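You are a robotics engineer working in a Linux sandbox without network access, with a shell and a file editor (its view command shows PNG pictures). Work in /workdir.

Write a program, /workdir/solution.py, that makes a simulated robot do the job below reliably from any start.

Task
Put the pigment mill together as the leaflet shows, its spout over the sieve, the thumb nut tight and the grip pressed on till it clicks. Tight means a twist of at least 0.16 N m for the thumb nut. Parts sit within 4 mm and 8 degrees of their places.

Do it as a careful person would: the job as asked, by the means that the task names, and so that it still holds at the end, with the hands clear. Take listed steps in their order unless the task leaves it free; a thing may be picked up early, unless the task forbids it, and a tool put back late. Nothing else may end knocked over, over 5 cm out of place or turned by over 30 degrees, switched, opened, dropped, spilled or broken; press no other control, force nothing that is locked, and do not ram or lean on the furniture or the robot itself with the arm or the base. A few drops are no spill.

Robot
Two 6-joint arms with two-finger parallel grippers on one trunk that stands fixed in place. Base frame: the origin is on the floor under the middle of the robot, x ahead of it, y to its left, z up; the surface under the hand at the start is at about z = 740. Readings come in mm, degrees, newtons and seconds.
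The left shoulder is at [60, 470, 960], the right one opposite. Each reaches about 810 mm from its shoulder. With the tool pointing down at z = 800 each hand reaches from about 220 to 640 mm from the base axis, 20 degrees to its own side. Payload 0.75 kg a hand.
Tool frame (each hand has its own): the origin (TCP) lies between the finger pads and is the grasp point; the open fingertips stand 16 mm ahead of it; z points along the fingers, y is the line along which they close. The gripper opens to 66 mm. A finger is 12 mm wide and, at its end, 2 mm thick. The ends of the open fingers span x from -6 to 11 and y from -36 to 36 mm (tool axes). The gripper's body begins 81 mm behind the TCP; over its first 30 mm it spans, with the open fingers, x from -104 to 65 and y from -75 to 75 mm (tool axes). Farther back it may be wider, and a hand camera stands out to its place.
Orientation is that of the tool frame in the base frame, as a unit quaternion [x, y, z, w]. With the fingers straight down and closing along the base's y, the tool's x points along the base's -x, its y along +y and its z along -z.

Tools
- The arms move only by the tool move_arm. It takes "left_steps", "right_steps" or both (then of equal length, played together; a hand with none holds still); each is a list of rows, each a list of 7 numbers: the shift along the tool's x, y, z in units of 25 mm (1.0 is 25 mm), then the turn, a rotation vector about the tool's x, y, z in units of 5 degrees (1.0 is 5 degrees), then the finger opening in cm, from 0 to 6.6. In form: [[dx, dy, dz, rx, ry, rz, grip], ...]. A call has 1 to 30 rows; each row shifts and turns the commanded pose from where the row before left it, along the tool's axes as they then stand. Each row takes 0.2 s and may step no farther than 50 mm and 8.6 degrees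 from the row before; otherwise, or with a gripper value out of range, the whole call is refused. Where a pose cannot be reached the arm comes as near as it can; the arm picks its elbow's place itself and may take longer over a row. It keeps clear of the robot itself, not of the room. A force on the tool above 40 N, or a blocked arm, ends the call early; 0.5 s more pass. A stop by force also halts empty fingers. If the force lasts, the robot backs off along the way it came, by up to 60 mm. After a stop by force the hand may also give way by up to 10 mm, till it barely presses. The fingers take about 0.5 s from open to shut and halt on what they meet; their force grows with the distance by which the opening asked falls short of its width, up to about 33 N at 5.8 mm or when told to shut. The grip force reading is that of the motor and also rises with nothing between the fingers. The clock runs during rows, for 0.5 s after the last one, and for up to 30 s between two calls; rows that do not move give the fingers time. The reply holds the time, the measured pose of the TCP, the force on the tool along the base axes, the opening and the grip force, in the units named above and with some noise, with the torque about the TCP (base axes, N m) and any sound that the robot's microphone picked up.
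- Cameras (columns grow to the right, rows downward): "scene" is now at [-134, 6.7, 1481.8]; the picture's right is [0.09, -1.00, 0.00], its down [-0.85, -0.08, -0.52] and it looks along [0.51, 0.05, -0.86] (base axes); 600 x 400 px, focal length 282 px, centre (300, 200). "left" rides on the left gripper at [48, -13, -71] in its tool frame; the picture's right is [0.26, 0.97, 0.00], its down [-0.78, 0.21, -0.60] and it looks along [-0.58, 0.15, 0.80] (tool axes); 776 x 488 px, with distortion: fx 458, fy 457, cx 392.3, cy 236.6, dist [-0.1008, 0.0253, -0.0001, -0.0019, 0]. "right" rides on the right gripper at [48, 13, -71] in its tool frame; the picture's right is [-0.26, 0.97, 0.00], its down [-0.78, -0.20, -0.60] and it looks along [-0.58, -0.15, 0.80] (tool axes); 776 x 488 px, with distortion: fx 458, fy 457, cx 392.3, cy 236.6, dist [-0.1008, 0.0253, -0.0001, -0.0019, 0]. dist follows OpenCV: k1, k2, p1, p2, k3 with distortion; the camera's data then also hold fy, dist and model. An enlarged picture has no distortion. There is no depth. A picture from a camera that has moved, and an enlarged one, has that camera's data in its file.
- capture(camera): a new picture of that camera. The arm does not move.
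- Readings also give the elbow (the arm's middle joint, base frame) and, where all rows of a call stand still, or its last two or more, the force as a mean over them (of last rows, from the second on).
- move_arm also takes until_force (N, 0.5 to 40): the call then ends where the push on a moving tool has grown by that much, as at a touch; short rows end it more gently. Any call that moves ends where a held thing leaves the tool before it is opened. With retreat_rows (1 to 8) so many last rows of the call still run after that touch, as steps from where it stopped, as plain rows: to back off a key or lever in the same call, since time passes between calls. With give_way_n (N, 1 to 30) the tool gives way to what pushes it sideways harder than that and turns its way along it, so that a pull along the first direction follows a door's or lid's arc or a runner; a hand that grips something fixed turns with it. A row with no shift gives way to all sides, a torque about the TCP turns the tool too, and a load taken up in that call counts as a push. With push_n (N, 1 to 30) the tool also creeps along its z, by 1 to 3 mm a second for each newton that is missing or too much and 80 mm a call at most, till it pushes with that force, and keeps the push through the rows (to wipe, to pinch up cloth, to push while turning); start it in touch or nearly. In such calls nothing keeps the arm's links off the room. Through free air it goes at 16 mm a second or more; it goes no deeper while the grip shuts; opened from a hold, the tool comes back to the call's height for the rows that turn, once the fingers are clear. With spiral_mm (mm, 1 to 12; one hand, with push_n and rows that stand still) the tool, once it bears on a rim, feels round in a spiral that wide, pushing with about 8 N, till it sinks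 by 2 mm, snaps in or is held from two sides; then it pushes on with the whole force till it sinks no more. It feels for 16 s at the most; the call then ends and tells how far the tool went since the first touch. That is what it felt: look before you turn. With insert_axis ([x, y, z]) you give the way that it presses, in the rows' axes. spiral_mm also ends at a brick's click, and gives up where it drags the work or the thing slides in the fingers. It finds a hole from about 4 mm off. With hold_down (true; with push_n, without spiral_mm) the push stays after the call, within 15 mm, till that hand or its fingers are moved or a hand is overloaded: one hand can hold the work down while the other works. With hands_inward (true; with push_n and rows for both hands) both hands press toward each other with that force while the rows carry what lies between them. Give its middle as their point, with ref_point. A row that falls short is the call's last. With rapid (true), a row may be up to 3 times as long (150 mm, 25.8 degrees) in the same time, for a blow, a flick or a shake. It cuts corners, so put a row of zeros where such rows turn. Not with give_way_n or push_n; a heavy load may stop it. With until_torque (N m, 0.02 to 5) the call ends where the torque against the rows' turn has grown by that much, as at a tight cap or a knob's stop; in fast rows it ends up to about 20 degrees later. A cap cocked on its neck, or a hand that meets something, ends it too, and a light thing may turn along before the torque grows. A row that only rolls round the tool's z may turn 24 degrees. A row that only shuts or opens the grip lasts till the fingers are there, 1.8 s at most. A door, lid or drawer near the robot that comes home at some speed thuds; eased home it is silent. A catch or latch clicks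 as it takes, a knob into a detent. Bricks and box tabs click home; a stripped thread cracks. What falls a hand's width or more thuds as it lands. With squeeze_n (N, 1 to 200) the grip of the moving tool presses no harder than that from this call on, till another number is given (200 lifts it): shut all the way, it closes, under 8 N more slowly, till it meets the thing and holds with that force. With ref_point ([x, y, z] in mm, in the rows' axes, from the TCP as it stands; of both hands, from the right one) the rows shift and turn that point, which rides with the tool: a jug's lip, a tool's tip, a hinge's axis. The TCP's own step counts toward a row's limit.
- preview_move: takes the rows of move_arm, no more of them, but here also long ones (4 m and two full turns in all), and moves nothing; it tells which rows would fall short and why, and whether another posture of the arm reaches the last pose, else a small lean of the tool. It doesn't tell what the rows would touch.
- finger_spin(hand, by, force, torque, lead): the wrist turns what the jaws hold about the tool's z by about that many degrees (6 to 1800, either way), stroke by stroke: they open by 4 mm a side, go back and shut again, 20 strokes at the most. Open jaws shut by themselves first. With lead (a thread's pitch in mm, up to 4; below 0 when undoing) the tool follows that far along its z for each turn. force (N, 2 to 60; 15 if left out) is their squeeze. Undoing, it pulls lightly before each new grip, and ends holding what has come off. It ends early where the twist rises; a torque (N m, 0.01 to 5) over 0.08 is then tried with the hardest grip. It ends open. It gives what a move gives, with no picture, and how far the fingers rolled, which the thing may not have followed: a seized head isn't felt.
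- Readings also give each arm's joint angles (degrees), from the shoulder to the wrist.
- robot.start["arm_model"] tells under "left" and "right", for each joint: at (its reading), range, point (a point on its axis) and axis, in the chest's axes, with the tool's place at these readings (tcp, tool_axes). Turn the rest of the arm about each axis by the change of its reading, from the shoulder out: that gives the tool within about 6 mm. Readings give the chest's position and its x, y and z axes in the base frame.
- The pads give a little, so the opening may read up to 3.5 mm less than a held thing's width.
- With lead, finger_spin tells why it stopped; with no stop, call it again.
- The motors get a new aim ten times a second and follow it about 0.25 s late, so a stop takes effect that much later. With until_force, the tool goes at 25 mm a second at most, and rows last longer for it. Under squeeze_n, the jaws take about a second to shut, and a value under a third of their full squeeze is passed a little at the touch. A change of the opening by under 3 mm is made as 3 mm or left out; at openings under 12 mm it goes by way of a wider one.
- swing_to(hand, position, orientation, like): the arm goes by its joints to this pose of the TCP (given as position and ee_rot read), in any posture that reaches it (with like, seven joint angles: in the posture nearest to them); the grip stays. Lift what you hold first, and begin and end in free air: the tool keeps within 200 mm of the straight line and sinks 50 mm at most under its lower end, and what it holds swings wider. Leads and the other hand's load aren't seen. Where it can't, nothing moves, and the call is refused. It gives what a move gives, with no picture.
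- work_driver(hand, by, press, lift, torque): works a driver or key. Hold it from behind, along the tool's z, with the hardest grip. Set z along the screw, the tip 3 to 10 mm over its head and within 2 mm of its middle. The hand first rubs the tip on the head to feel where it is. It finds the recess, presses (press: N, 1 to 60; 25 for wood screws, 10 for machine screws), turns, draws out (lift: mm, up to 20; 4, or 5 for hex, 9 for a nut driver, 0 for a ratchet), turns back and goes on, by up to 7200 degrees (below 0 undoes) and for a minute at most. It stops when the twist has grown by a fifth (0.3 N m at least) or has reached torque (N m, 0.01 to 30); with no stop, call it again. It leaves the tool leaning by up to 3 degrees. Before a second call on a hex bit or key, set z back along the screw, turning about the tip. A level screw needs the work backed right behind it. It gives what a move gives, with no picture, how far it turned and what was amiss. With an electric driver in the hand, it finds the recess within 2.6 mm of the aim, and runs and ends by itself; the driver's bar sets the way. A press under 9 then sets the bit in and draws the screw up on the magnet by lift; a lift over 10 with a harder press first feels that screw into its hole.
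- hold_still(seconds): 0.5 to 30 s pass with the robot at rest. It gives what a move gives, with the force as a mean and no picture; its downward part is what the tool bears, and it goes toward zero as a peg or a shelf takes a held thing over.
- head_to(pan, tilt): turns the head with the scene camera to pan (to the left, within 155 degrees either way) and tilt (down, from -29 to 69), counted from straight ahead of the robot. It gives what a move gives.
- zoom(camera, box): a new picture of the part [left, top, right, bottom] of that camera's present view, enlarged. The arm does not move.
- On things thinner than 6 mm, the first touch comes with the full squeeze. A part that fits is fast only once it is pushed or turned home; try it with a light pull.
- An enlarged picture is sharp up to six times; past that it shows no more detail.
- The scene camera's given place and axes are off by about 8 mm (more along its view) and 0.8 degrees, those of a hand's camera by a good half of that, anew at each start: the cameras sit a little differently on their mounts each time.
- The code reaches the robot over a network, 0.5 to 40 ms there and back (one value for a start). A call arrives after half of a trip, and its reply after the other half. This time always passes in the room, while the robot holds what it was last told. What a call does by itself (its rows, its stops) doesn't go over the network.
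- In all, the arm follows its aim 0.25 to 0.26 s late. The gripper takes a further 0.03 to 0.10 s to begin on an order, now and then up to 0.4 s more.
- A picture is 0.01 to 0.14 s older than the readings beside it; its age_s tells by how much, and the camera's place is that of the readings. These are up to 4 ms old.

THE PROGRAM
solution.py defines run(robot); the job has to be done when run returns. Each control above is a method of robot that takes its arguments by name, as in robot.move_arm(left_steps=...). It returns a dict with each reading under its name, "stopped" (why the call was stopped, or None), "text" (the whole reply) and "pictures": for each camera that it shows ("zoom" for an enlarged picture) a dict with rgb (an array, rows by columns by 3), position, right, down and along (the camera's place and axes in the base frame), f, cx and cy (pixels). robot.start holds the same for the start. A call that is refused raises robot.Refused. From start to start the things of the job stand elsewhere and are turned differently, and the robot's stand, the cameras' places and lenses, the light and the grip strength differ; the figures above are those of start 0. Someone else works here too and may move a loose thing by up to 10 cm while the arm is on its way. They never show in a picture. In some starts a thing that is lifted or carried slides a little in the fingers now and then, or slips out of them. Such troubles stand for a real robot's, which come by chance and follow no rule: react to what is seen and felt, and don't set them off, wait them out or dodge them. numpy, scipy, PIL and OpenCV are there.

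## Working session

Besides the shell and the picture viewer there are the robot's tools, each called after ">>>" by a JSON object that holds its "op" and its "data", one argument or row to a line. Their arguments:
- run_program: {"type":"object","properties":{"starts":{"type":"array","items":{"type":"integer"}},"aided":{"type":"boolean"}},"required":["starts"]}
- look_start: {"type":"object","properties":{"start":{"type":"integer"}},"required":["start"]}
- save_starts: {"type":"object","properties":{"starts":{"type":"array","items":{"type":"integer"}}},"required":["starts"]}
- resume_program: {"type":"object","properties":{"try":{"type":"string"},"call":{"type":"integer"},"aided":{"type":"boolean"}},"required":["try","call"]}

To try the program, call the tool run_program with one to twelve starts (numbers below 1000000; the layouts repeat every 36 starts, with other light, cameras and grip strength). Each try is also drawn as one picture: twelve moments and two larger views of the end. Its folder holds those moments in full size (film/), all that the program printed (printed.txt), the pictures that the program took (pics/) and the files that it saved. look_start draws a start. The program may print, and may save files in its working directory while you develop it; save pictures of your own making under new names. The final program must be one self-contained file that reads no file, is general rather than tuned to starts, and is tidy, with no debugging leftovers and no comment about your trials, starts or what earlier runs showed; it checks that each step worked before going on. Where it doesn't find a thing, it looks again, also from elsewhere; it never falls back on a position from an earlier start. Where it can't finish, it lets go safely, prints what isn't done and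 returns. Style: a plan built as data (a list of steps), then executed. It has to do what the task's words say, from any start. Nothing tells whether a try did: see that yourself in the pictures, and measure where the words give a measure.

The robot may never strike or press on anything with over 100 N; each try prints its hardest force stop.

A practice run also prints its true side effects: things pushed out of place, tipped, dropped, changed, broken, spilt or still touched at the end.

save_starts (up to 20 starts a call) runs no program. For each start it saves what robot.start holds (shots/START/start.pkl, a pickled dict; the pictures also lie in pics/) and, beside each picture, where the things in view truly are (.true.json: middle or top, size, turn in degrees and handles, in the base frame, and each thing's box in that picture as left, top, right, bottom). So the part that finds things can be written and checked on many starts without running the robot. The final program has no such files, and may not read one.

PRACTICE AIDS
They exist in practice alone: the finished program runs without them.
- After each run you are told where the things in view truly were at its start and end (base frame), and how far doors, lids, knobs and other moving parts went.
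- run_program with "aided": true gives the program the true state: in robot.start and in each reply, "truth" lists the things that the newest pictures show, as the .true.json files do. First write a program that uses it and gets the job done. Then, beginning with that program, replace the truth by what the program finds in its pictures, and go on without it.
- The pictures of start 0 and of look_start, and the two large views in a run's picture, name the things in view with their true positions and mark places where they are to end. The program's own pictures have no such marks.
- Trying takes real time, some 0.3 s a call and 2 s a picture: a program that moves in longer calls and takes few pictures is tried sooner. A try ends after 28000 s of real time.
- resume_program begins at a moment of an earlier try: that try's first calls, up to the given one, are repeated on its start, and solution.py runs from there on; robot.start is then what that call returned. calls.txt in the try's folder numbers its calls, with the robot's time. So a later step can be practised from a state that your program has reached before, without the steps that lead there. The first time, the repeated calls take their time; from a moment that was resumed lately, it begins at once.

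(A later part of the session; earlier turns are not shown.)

View /workdir/m.png

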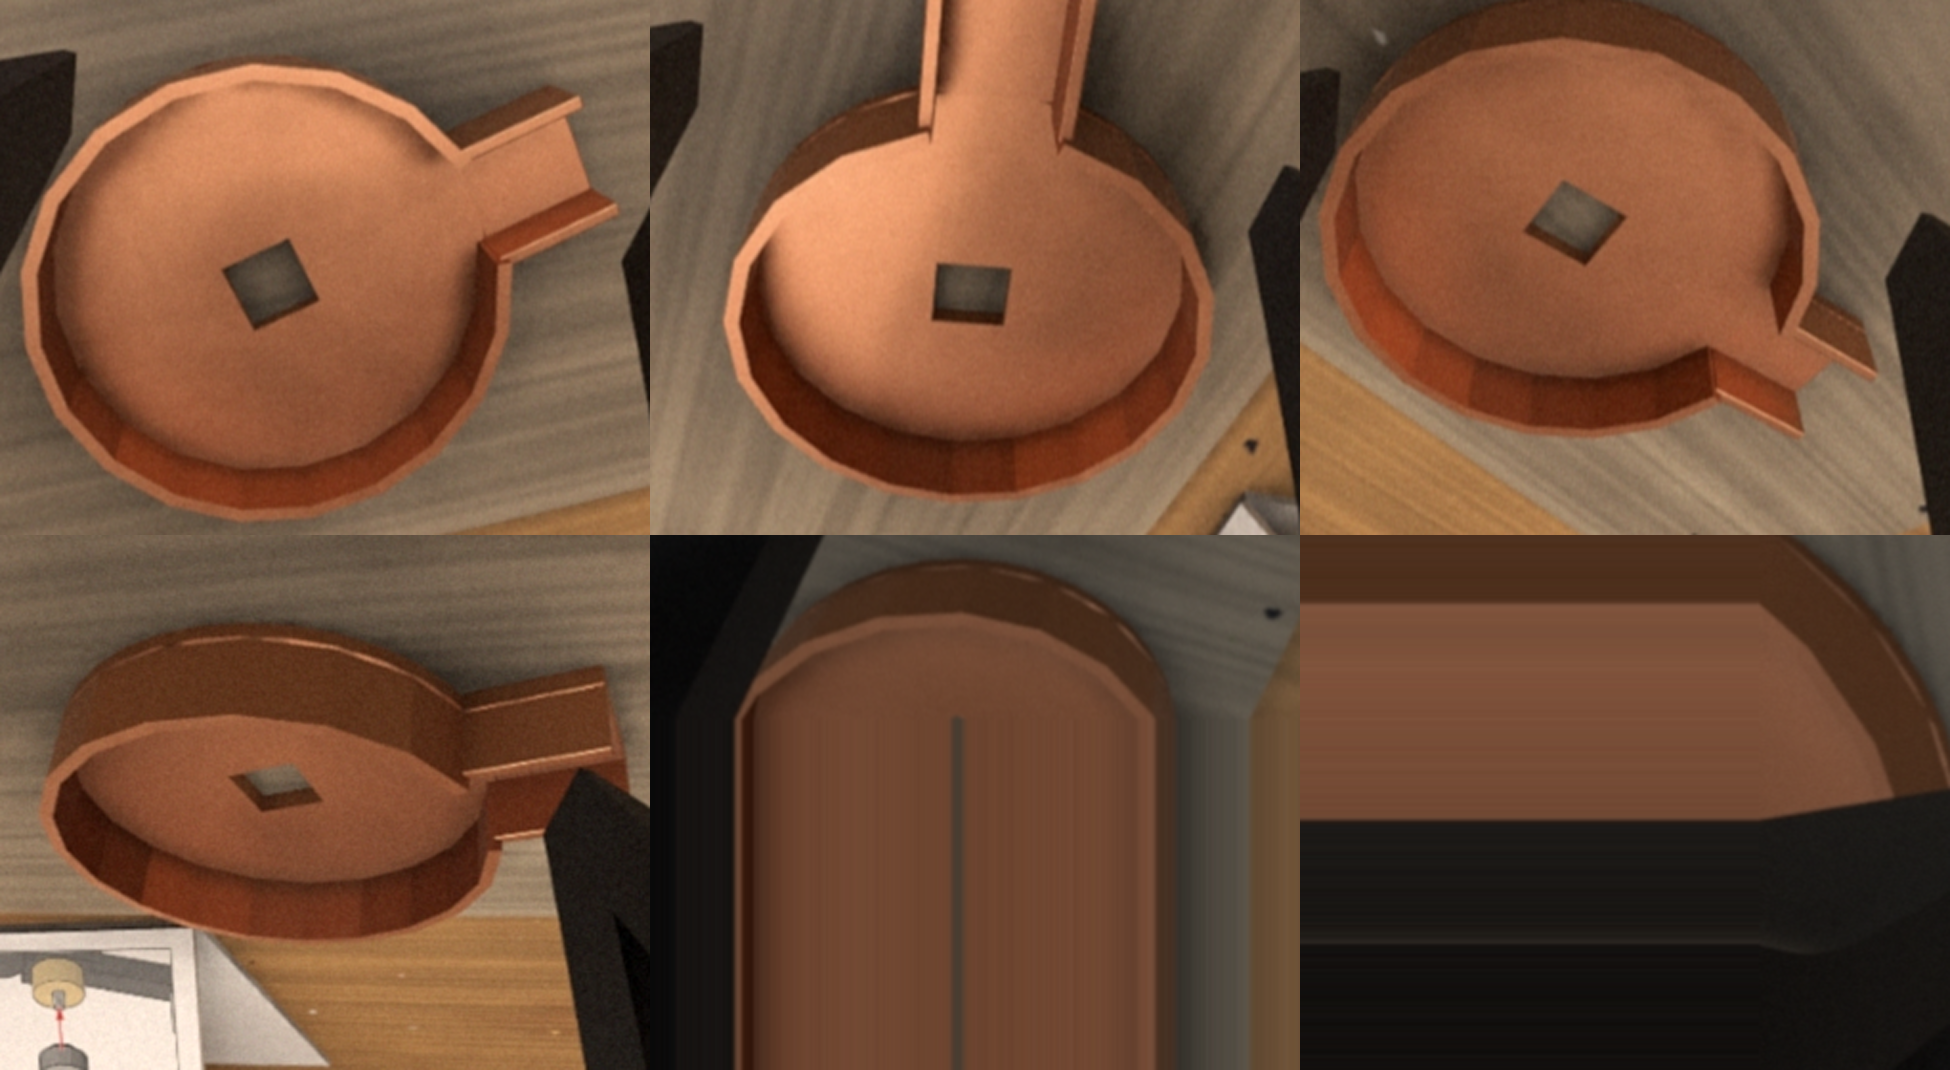

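```bash
cd /workdir && ls -la . src dev runs && cat src/a_geometry.py
```

```text
.:
total 10552
drwxr-xr-x  8 agent agent    4096 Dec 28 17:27 .
drwxr-xr-x 22 root  root     4096 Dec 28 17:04 ..
drwxr-xr-x  2 agent agent    4096 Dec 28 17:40 dev
-rw-r--r--  1 agent agent 2669105 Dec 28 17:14 leaf.png
-rw-r--r--  1 agent agent 1957412 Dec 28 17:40 m.png
-rw-r--r--  1 agent agent 3501205 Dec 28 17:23 m2.png
-rw-r--r--  1 agent agent 2628781 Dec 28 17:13 m_scene.png
drwxr-xr-x  2 agent agent    4096 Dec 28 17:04 pics
drwxr-xr-x  8 agent agent    4096 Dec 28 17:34 runs
drwxr-xr-x 22 agent agent    4096 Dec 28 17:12 shots
-rw-r--r--  1 agent agent    6527 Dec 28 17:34 solution.py
drwxr-xr-x  2 agent agent    4096 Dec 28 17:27 src
drwxr-xr-x  3 agent agent    4096 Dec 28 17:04 start0

dev:
total 249236
drwxr-xr-x 2 agent agent     4096 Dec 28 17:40 .
drwxr-xr-x 8 agent agent     4096 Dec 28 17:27 ..
-rw-r--r-- 1 agent agent 95624400 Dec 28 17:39 004_start13.pkl
-rw-r--r-- 1 agent agent 81969146 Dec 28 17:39 005_start15.pkl
-rw-r--r-- 1 agent agent 77413266 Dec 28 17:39 005_start18.pkl
-rw-r--r-- 1 agent agent     2832 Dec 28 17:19 base.py
-rw-r--r-- 1 agent agent     6948 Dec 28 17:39 lib.py
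-rw-r--r-- 1 agent agent      590 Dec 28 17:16 mont.py
-rw-r--r-- 1 agent agent      457 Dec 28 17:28 mount.pkl
-rw-r--r-- 1 agent agent     5338 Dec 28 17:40 parts_bundle.py
-rw-r--r-- 1 agent agent   161275 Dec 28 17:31 poses.pkl
-rw-r--r-- 1 agent agent      592 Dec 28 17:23 show.py
-rw-r--r-- 1 agent agent     2242 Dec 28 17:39 stand_bundle.py

runs:
total 32
drwxr-xr-x 8 agent agent 4096 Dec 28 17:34 .
drwxr-xr-x 8 agent agent 4096 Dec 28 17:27 ..
drwxr-xr-x 4 agent agent 4096 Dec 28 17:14 002_start0
drwxr-xr-x 4 agent agent 4096 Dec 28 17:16 003_start13
drwxr-xr-x 4 agent agent 4096 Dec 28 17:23 004_start13
drwxr-xr-x 4 agent agent 4096 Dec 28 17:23 004_start15
drwxr-xr-x 4 agent agent 4096 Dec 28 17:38 005_start15
drwxr-xr-x 4 agent agent 4096 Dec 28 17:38 005_start18

src:
total 32
drwxr-xr-x 2 agent agent  4096 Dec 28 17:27 .
drwxr-xr-x 8 agent agent  4096 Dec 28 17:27 ..
-rw-r--r-- 1 agent agent  8403 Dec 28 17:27 a_geometry.py
-rw-r--r-- 1 agent agent 10301 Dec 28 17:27 c_vision.py
import itertools

import cv2
import numpy as np
from scipy.spatial import ConvexHull
from scipy.spatial.transform import Rotation

# ----------------------------------------------------------------------------
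# Poses: 4 x 4 matrices, lengths in mm, angles in degrees
# ----------------------------------------------------------------------------

UP = np.array([0.0, 0.0, 1.0])
norm = np.linalg.norm
inv = np.linalg.inv


def unit(v):
    return np.asarray(v, float) / max(norm(v), 1e-12)


def wrap(angle, period=360.0):
    return (angle + period / 2) % period - period / 2


def pose(p=(0, 0, 0), R=None):
    T = np.eye(4)
    T[:3, 3] = p
    if R is not None:
        T[:3, :3] = R
    return T


def shift(x=0.0, y=0.0, z=0.0):
    return pose((x, y, z))


def turn(vector):
    """Pure rotation by a rotation vector."""
    return pose(R=cv2.Rodrigues(np.radians(np.asarray(vector, float)))[0])


def rx(angle):
    return turn((angle, 0, 0))


def ry(angle):
    return turn((0, angle, 0))


def rz(angle):
    return turn((0, 0, angle))


def rotvec(R):
    return Rotation.from_matrix(R[:3, :3]).as_rotvec(degrees=True)


def apply(T, points):
    return np.asarray(points, float) @ T[:3, :3].T + T[:3, 3]


def nudge(T, step):
    """T shifted by step[:3] and turned about its own origin by step[3:], in outer axes."""
    return pose(T[:3, 3] + step[:3], turn(step[3:])[:3, :3] @ T[:3, :3])


def gap(A, B):
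    """The step that nudges A into B."""
    return np.r_[B[:3, 3] - A[:3, 3], rotvec(B[:3, :3] @ A[:3, :3].T)]


def lifted(T, height):
    return shift(z=height) @ T


def heading(v):
    return np.degrees(np.arctan2(v[1], v[0]))


def angle_between(a, b):
    return np.degrees(np.arccos(np.clip(unit(a) @ unit(b), -1, 1)))


def lean(T):
    return angle_between(T[:3, 2], UP)


def turn_onto(a, b):
    """The smallest rotation that takes direction a to direction b."""
    return turn(unit(np.cross(a, b)) * angle_between(a, b))


def polygon(radius, sides, phase=0.0):
    a = np.radians(phase) + np.arange(sides) * 2 * np.pi / sides
    return radius * np.c_[np.cos(a), np.sin(a)]


def rectangle(x0, x1, y0, y1):
    return np.array([[x0, y0], [x1, y0], [x1, y1], [x0, y1]], float)


def square(side):
    return rectangle(-side / 2, side / 2, -side / 2, side / 2)


def at_height(outline, z):
    return np.c_[outline, np.full(len(outline), float(z))]


def half_spaces(points):
    planes = ConvexHull(points).equations
    return planes[np.unique(planes.round(4) + 0.0, axis=0, return_index=True)[1]]


class Shape:
    """A rigid thing: its visible edges and the convex pieces (less a hollow) that make it up."""

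    SPACING = 0.6

    def __init__(self):
        self.points = np.zeros((0, 3))
        self.tangents = np.zeros((0, 3))
        self.weights = np.zeros(0)
        self.cones = []
        self.solids = []
        self.corners = np.zeros((0, 3))

    def _add(self, points, tangents, weight):
        self.points = np.vstack([self.points, points])
        self.tangents = np.vstack([self.tangents, tangents])
        self.weights = np.r_[self.weights, np.full(len(points), float(weight))]
        return self

    def line(self, a, b, weight=1.0):
        a, b = np.array(a, float), np.array(b, float)
        n = max(1, round(norm(b - a) / self.SPACING))
        t = (np.arange(n)[:, None] + 0.5) / n
        return self._add(a + t * (b - a), np.tile(unit(b - a), (n, 1)), weight)

    def loop(self, corners, weight=1.0):
        for a, b in zip(corners, np.roll(corners, -1, axis=0)):
            self.line(a, b, weight)
        return self

    def circle(self, radius, z, centre=(0, 0), weight=1.0):
        ring = polygon(1.0, max(12, round(2 * np.pi * radius / self.SPACING)))
        return self._add(at_height(ring * radius + centre, z), at_height(ring[:, ::-1] * (-1, 1), 0), weight)

    def solid(self, corners, hollow=None):
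        corners = np.asarray(corners, float)
        middle = (corners.min(0) + corners.max(0)) / 2
        self.solids.append((half_spaces(corners), None if hollow is None else half_spaces(hollow),
                            middle, norm(corners - middle, axis=1).max()))
        self.corners = np.vstack([self.corners, corners])
        return self

    def block(self, outline, z0, z1, hollow=None):
        return self.solid(np.vstack([at_height(outline, z0), at_height(outline, z1)]), hollow)

    def prism(self, outline, z0, z1, top=1.0, foot=1.0, sides=1.0, hollow=None):
        """An upright prism; top, foot and sides weigh its edges."""
        if top:
            self.loop(at_height(outline, z1), top)
        if foot:
            self.loop(at_height(outline, z0), foot)
        for corner in outline if sides else ():
            self.line((*corner, z0), (*corner, z1), sides)
        return self.block(outline, z0, z1, hollow)

    def lathe(self, profile, rims, centre=(0, 0), hollow=None, weight=1.0):
        """A turned piece from (radius, z) pairs going up; rims weighs the circle at each pair."""
        for (radius, z), rim in zip(profile, rims):
            if rim:
                self.circle(radius, z, centre, rim)
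        for (r0, z0), (r1, z1) in zip(profile, profile[1:]):
            if z1 > z0:
                if weight:
                    self.cones.append((np.array(centre, float), r0, z0, r1, z1, weight))
                self.solid(np.vstack([at_height(polygon(r0, 20) + centre, z0),
                                      at_height(polygon(r1, 20) + centre, z1)]), hollow)
        return self

    def edges(self, eye):
        """Edge points, tangents and weights for an eye given in the shape's own frame."""
        points, tangents, weights = [self.points], [self.tangents], [self.weights]
        for centre, r0, z0, r1, z1, weight in self.cones:
            out = eye[:2] - centre
            cosine = (r0 + (r1 - r0) / (z1 - z0) * (eye[2] - z0)) / max(norm(out), 1e-6)
            if abs(cosine) >= 1:
                continue
            n = max(1, round((z1 - z0) / self.SPACING))
            t = (np.arange(n)[:, None] + 0.5) / n
            for side in (-1, 1):
                a = np.arctan2(out[1], out[0]) + side * np.arccos(cosine)
                d = np.array([np.cos(a), np.sin(a)])
                low, high = np.r_[centre + r0 * d, z0], np.r_[centre + r1 * d, z1]
                points.append(low + t * (high - low))
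                tangents.append(np.tile(unit(high - low), (n, 1)))
                weights.append(np.full(n, weight))
        return np.vstack(points), np.vstack(tangents), np.concatenate(weights)

    def hides(self, eye, points, slack=0.35):
        """Which sight lines from the eye to the points pass through the shape (own frame)."""
        rays = points - eye
        length = norm(rays, axis=1)
        rays = rays / length[:, None]
        hidden = np.zeros(len(points), bool)

        def span(planes, d, grow):
            height = planes[:, :3] @ eye + planes[:, 3] - grow
            rate = d @ planes[:, :3].T
            rate[np.abs(rate) < 1e-9] = 1e-9
            t = -height / rate
            return np.where(rate < 0, t, -np.inf).max(1), np.where(rate > 0, t, np.inf).min(1)

        for planes, hollow, middle, radius in self.solids:
            along = rays @ (middle - eye)
            near = np.flatnonzero(~hidden & (norm(middle - eye) ** 2 - along ** 2 < radius ** 2))
            if len(near):
                enter, leave = span(planes, rays[near], -slack)
                enter, leave = np.maximum(enter, 0), np.minimum(leave, length[near])
                hit = leave > enter
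                if hollow is not None:
                    first, last = span(hollow, rays[near], abs(slack))
                    hit &= (first > enter) | (last < leave)
                hidden[near] = hit
        return hidden

    def clearance(self, points):
        """A lower bound of each point's distance from the shape, below zero inside (own frame)."""
        least = np.full(len(points), np.inf)
        for planes, hollow, _, _ in self.solids:
            distance = (points @ planes[:, :3].T + planes[:, 3]).max(1)
            if hollow is not None:
                distance = np.maximum(distance, -(points @ hollow[:, :3].T + hollow[:, 3]).max(1))
            least = np.minimum(least, distance)
        return least


def bore(outline, z0, z1):
    return np.vstack([at_height(outline, z0), at_height(outline, z1)])
```

```bash
cd /workdir && cat src/c_vision.py && cat dev/base.py
```

```text
# ----------------------------------------------------------------------------
# Seeing: shapes are fitted to the edges in pictures
# ----------------------------------------------------------------------------


class Frame:
    """A pose relative to a parent frame; with a spread (mm, degrees) a fit may adjust it."""

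    def __init__(self, T, spread=None, parent=None, shape=None):
        self.T, self.expected, self.parent, self.shape = T.copy(), T.copy(), parent, shape
        self.spread = None if spread is None else np.repeat(spread, 3) if len(spread) == 2 else np.array(spread)
        self.doubt = self.spread

    @property
    def world(self):
        return self.T if self.parent is None else self.parent.world @ self.T

    def chain(self):
        return [self] + ([] if self.parent is None else self.parent.chain())


class View:
    """A picture, with the frame of the camera that took it."""

    BINS = 8

    def __init__(self, picture, frame):
        self.frame = frame
        self.rgb = np.asarray(picture["rgb"])[..., :3]
        self.size = np.array(self.rgb.shape[1::-1])
        self.f = np.array([picture["f"], picture.get("fy", picture["f"])], float)
        self.centre = np.array([picture["cx"], picture["cy"]], float) - 0.5
        self.dist = np.array(picture["dist"], float) if picture.get("dist") is not None else np.zeros(5)
        self.log = np.log(cv2.GaussianBlur(self.rgb.astype(np.float32), (0, 0), 0.7) + 25)
        self.tones = self.log @ np.float32([[0.33, 1.3, 0.6], [0.34, -1.3, 0.6], [0.33, 0, -1.2]])
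        self.maps = {}

    def pixels(self, points):
        """Pixel places of points in the world; far outside for those behind the camera."""
        p = apply(inv(self.frame.world), points)
        x, y = np.moveaxis(p[..., :2] / np.maximum(p[..., 2:], 1e-3), -1, 0)
        k1, k2, p1, p2, _ = self.dist
        r2 = np.minimum(x * x + y * y, 1.5)
        gain = 1 + k1 * r2 + k2 * r2 * r2
        return np.stack([x * gain + 2 * p1 * x * y + p2 * (r2 + 2 * x * x),
                         y * gain + p1 * (r2 + 2 * y * y) + 2 * p2 * x * y], -1) * self.f + self.centre

    def ray(self, pixel):
        camera = np.array([[self.f[0], 0, self.centre[0]], [0, self.f[1], self.centre[1]], [0, 0, 1]])
        xy = cv2.undistortPoints(np.array(pixel, float).reshape(1, 1, 2), camera, self.dist).ravel()
        return unit(self.frame.world[:3, :3] @ np.r_[xy, 1])

    def inside(self, pixels, border=3):
        return ((pixels > border) & (pixels < self.size - 1 - border)).all(-1)

    def sample(self, image, pixels):
        flat = np.float32(pixels).reshape(len(pixels), -1, 2)
        values = cv2.remap(image, flat, None, cv2.INTER_LINEAR, borderMode=cv2.BORDER_REPLICATE)
        return values.reshape(pixels.shape[:-1] + image.shape[2:])

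    def edge_maps(self, step):
        """Edge strength (0 to 1) in each direction, at one value for every step pixels."""
        if step not in self.maps:
            tones = cv2.GaussianBlur(self.tones, (0, 0), 0.6 if step <= 2 else 1.0)
            gx, gy = (cv2.Sobel(tones, cv2.CV_32F, *d, ksize=3) / 8 for d in ((1, 0), (0, 1)))
            xx, yy, xy = (gx * gx).sum(2), (gy * gy).sum(2), (gx * gy).sum(2)
            floor = (0.022 if step <= 2 else 0.017) ** 2
            maps = []
            for a in np.arange(self.BINS) * np.pi / self.BINS:
                across = xx * np.cos(a) ** 2 + yy * np.sin(a) ** 2 + xy * np.sin(2 * a)
                strength = np.float32(np.maximum(4 * across - 3 * (xx + yy), 0) / (xx + yy + floor))
                if step > 2:
                    strength = cv2.dilate(strength, np.ones((3, 3), np.uint8) if step <= 4 else np.ones((5, 5), np.uint8))
                strength = cv2.GaussianBlur(strength, (0, 0), 0.4 * step)
                maps.append(np.ascontiguousarray(strength[::step, ::step]))
            self.maps[step] = maps
        return self.maps[step]


def visible(view, points, things, own=None):
    """Which points no thing hides; things other than own get a margin."""
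    eye = view.frame.world[:3, 3]
    clear = np.ones(len(points), bool)
    for thing in things:
        back = inv(thing.world)
        slack = 0.35 if thing is own else getattr(thing.shape, "slack", 0.35)
        clear[clear] = ~thing.shape.hides(apply(back, eye), apply(back, points[clear]), slack)
    return clear


def outline(view, body, others=(), spacing=5.0, most=400, border=3):
    """The body's visible edge samples: own points, pixels, normals in the picture, weights."""
    T = body.world
    own, tangents, weights = body.shape.edges(apply(inv(T), view.frame.world[:3, 3]))
    points = apply(T, own)
    pixels = view.pixels(points)
    run = view.pixels(points + tangents @ T[:3, :3].T * Shape.SPACING) - pixels
    length = norm(run, axis=1) * view.inside(pixels, border)
    walked = np.floor(np.cumsum(length) / max(spacing, length.sum() / (1.5 * most)))
    keep = np.flatnonzero(np.diff(walked, prepend=0) > 0)
    keep = keep[visible(view, points[keep], [body] + [o for o in others if o is not body], body)]
    return own[keep], pixels[keep], run[keep][:, ::-1] * (1, -1) / length[keep, None], weights[keep]


def edge_peaks(view, pixels, normals, reach):
    """Along each normal: the offsets and the strengths (0 to 1) of the edges found."""
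    offsets = np.arange(-reach - 2, reach + 2.1, 0.5)
    sideways = normals[:, ::-1] * (1, -1)
    grid = (pixels[:, None, None] + normals[:, None, None] * offsets[:, None, None]
            + sideways[:, None, None] * np.array([-2.0, -0.7, 0.7, 2.0])[:, None])
    tones = view.sample(view.tones, grid)
    profile = tones.mean(2)
    slope = norm(profile[:, 3:] - profile[:, :-3], axis=2) / 1.5
    skew = norm(tones[:, :, 3] - tones[:, :, 0], axis=2)[:, 2:-3] / 4
    left, middle, right = slope[:, :-2], slope[:, 1:-1], slope[:, 2:]
    peak = (middle > left) & (middle >= right)
    between = 0.25 * (left - right) / np.minimum(left - 2 * middle + right, -1e-9)
    strength = peak * middle ** 2 / (middle ** 2 + 0.022 ** 2 + 5 * skew ** 2)
    best = np.argsort(-strength, axis=1)[:, :max(2, min(6, int(reach)))]
    places = offsets[2:-3] + 0.25 + np.clip(between, -0.25, 0.25)
    return np.take_along_axis(places, best, 1), np.take_along_axis(strength, best, 1)


def fit(pairs, things=(), reaches=(8, 4, 2), spacing=5.0, most=400):
    """Adjusts all loose frames so that each (view, body) pair's edges match the picture.

    Returns each pair's share of matched edges and its count of samples."""
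    loose = []
    for frame in itertools.chain.from_iterable(v.frame.chain() + b.chain() for v, b in pairs):
        if frame.spread is not None and frame not in loose:
            loose.append(frame)
    size = 6 * len(loose)
    stiffness = np.concatenate([f.spread for f in loose] + [[]]) ** -2.0
    scores = []
    for reach in reaches:
        terms = []
        for view, body in pairs:
            own, pixels, normals, weights = outline(view, body, things, spacing, most)
            if len(own) < 4:
                terms.append(None)
                continue
            points = apply(body.world, own)
            slope = np.stack([((view.pixels(points + 0.01 * d) - pixels) * normals).sum(1) for d in np.eye(3)], 1) * 100
            J = np.zeros((len(own), size))
            for i, frame in enumerate(loose):
                sign = (frame in body.chain()) - (frame in view.frame.chain())
                axes = np.eye(3) if frame.parent is None else frame.parent.world[:3, :3]
                lever = np.radians(np.cross(points - frame.world[:3, 3], slope))
                J[:, 6 * i:6 * i + 6] = sign * np.c_[slope @ axes, lever @ axes]
            terms.append((J, weights, *edge_peaks(view, pixels, normals, reach)))
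        drift = np.concatenate([gap(f.expected, f.T) for f in loose] + [[]])
        step = np.zeros(size)
        for width in np.geomspace(0.6 * reach, max(0.2 * reach, 0.55), 7):
            H, g, scores = np.diag(stiffness), -stiffness * drift, []
            for term in terms:
                if term is None:
                    scores.append((0.0, 0))
                    continue
                J, weights, places, strength = term
                miss = places - (J @ step)[:, None]
                pull = strength ** 2 * np.exp(-0.5 * (miss / width) ** 2)
                trust = weights[:, None] * pull / (pull.sum(1, keepdims=True) + 0.15) / (1.0 + width ** 2)
                H = H + J.T @ (J * trust.sum(1)[:, None])
                g = g + J.T @ (trust * places).sum(1)
                match = (strength * np.exp(-0.5 * (miss / 1.0) ** 2)).max(1)
                scores.append((float(match @ weights / weights.sum()), len(J)))
            step = np.linalg.solve(H, g)
        doubt = np.sqrt(np.diag(inv(H)))
        for i, frame in enumerate(loose):
            frame.T, frame.doubt = nudge(frame.T, step[6 * i:6 * i + 6]), doubt[6 * i:6 * i + 6]
    return scores


def slide(view, pixels, normals, weights, reach, step):
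    """Slides an outline over the picture: the edge scores for all shifts within reach pixels."""
    maps, n = view.edge_maps(step), int(np.ceil(reach / step))
    height, width = maps[0].shape
    total = np.zeros((2 * n + 1, 2 * n + 1), np.float32)
    bins = np.round(np.arctan2(normals[:, 1], normals[:, 0]) / np.pi * View.BINS).astype(int) % View.BINS
    for (x, y), b, w in zip((np.round(pixels / step).astype(int) - n).tolist(), bins.tolist(), weights.tolist()):
        x0, y0, x1, y1 = max(x, 0), max(y, 0), min(x + 2 * n + 1, width), min(y + 2 * n + 1, height)
        if x1 > x0 and y1 > y0:
            total[y0 - y:y1 - y, x0 - x:x1 - x] += w * maps[b][y0:y1, x0:x1]
    return total / max(weights.sum(), 1e-6)


def best_shifts(scores, step, count):
    """The highest local peaks of slide's result, as (score, shift in pixels)."""
    rows, columns = np.nonzero(scores >= cv2.dilate(scores, np.ones((5, 5), np.uint8)))
    order = np.argsort(-scores[rows, columns])[:count]
    return [(float(scores[rows[i], columns[i]]), (np.array([columns[i], rows[i]]) - len(scores) // 2) * step)
            for i in order]


def camera_pose(picture):
    R = np.c_[picture["right"], picture["down"], picture["along"]]
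    return pose(picture["position"], Rotation.from_matrix(R).as_matrix())


import numpy as np, pickle, time
from scipy.spatial.transform import Rotation as Rot
def Rz(d): return Rot.from_euler('z',d,degrees=True).as_matrix()
def Ry(d): return Rot.from_euler('y',d,degrees=True).as_matrix()
def Rx(d): return Rot.from_euler('x',d,degrees=True).as_matrix()
DOWN=np.diag([-1.,1,-1])
def toolR(az,tilt,roll=0): return Rz(az)@Ry(-tilt)@DOWN@Rz(roll)
L1,L2,L3,OFF=305.85,300.,199.7,11.227
LO=np.array([-175,-104,2,-175,-105,-175.]);HI=np.array([175,70,178,175,126,175.])
def fk(h,q):
    s=-1 if h=='left' else 1
    S=np.array([60,-470.*s,960])
    A=Rz(s*q[0]); E=S+A@Ry(q[1]+OFF)@[0,0,L1]
    F=A@Ry(q[1]+q[2]); W=E+F@[0,0,L2]
    R=F@Rz(s*q[3])@Ry(q[4])@Rz(s*q[5])
    return W+R[:,2]*L3,R
def ik(h,p,R,like=None):
    s=-1 if h=='left' else 1
    S=np.array([60,-470.*s,960]); w=p-R[:,2]*L3-S
    d=np.linalg.norm(w)
    if d>L1+L2-1: return None
    az=np.degrees(np.arctan2(w[1],w[0])); el=np.degrees(np.arctan2(np.hypot(w[0],w[1]),w[2]))
    a=np.degrees(np.arccos((L1**2+d*d-L2**2)/(2*L1*d))); b=np.degrees(np.arccos((L2**2+d*d-L1**2)/(2*L2*d)))
    q1=el-a-OFF; q2=el+b-q1
    M=(Rz(az)@Ry(q1+q2)).T@R
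    e=Rot.from_matrix(M).as_euler('ZYZ',degrees=True)
    wr=lambda x:(x+180)%360-180
    c=[np.array([s*az,q1,q2,s*e[0],e[1],s*e[2]]),np.array([s*az,q1,q2,wr(s*e[0]+180),-e[1],wr(s*e[2]+180)])]
    if like is None: return c[0]
    return min(c,key=lambda q:np.abs(q-like).sum())
def q6(r,h): return np.delete(np.array(r[h+'_joint angles']),2)
class Arm:
    def __init__(s,robot,h):
        s.r=robot;s.h=h;s.last=robot.start
        s.p,s.R=s.read(); s.g=6.6; s.q=q6(s.last,h); s.log=[]
    def read(s):
        return np.array(s.last[s.h+'_position']),Rot.from_quat(s.last[s.h+'_ee_rot']).as_matrix()
    def send(s,poses,g=None,hold=0,**kw):
        g=s.g if g is None else g
        rows=[]
        for p,R in poses:
            rows.append([float(x) for x in (*(s.R.T@(p-s.p)/25),*(Rot.from_matrix(s.R.T@R).as_rotvec(degrees=True)/5),g)])
            s.p,s.R=p,R
        rows+=[[0,0,0,0,0,0,g]]*hold
        for i in range(0,len(rows),30):
            s.last=s.r.move_arm(**{s.h+'_steps':rows[i:i+30]},**kw)
        s.g=g; s.q=ik(s.h,s.p,s.R,s.q)
        return s.last
    def go(s,p,R=None,g=None,step=40,ast=8,hold=0,**kw):
        p=np.array(p,float); R=s.R if R is None else R
        rv=Rot.from_matrix(s.R.T@R).as_rotvec()
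        n=max(1,int(np.ceil(np.linalg.norm(p-s.p)/step)),int(np.ceil(np.degrees(np.linalg.norm(rv))/ast)))
        P=[(s.p+(p-s.p)*i/n,s.R@Rot.from_rotvec(rv*i/n).as_matrix()) for i in range(1,n+1)]
        if any(ik(s.h,*x) is None for x in P): print('unreachable',p); return None
        return s.send(P,g,hold,**kw)
def project(p,P):
    d=np.array(P)-p['position']
    return p['cx']+p['f']*d@p['right']/(d@p['along']), p['cy']+p['f']*d@p['down']/(d@p['along'])
```

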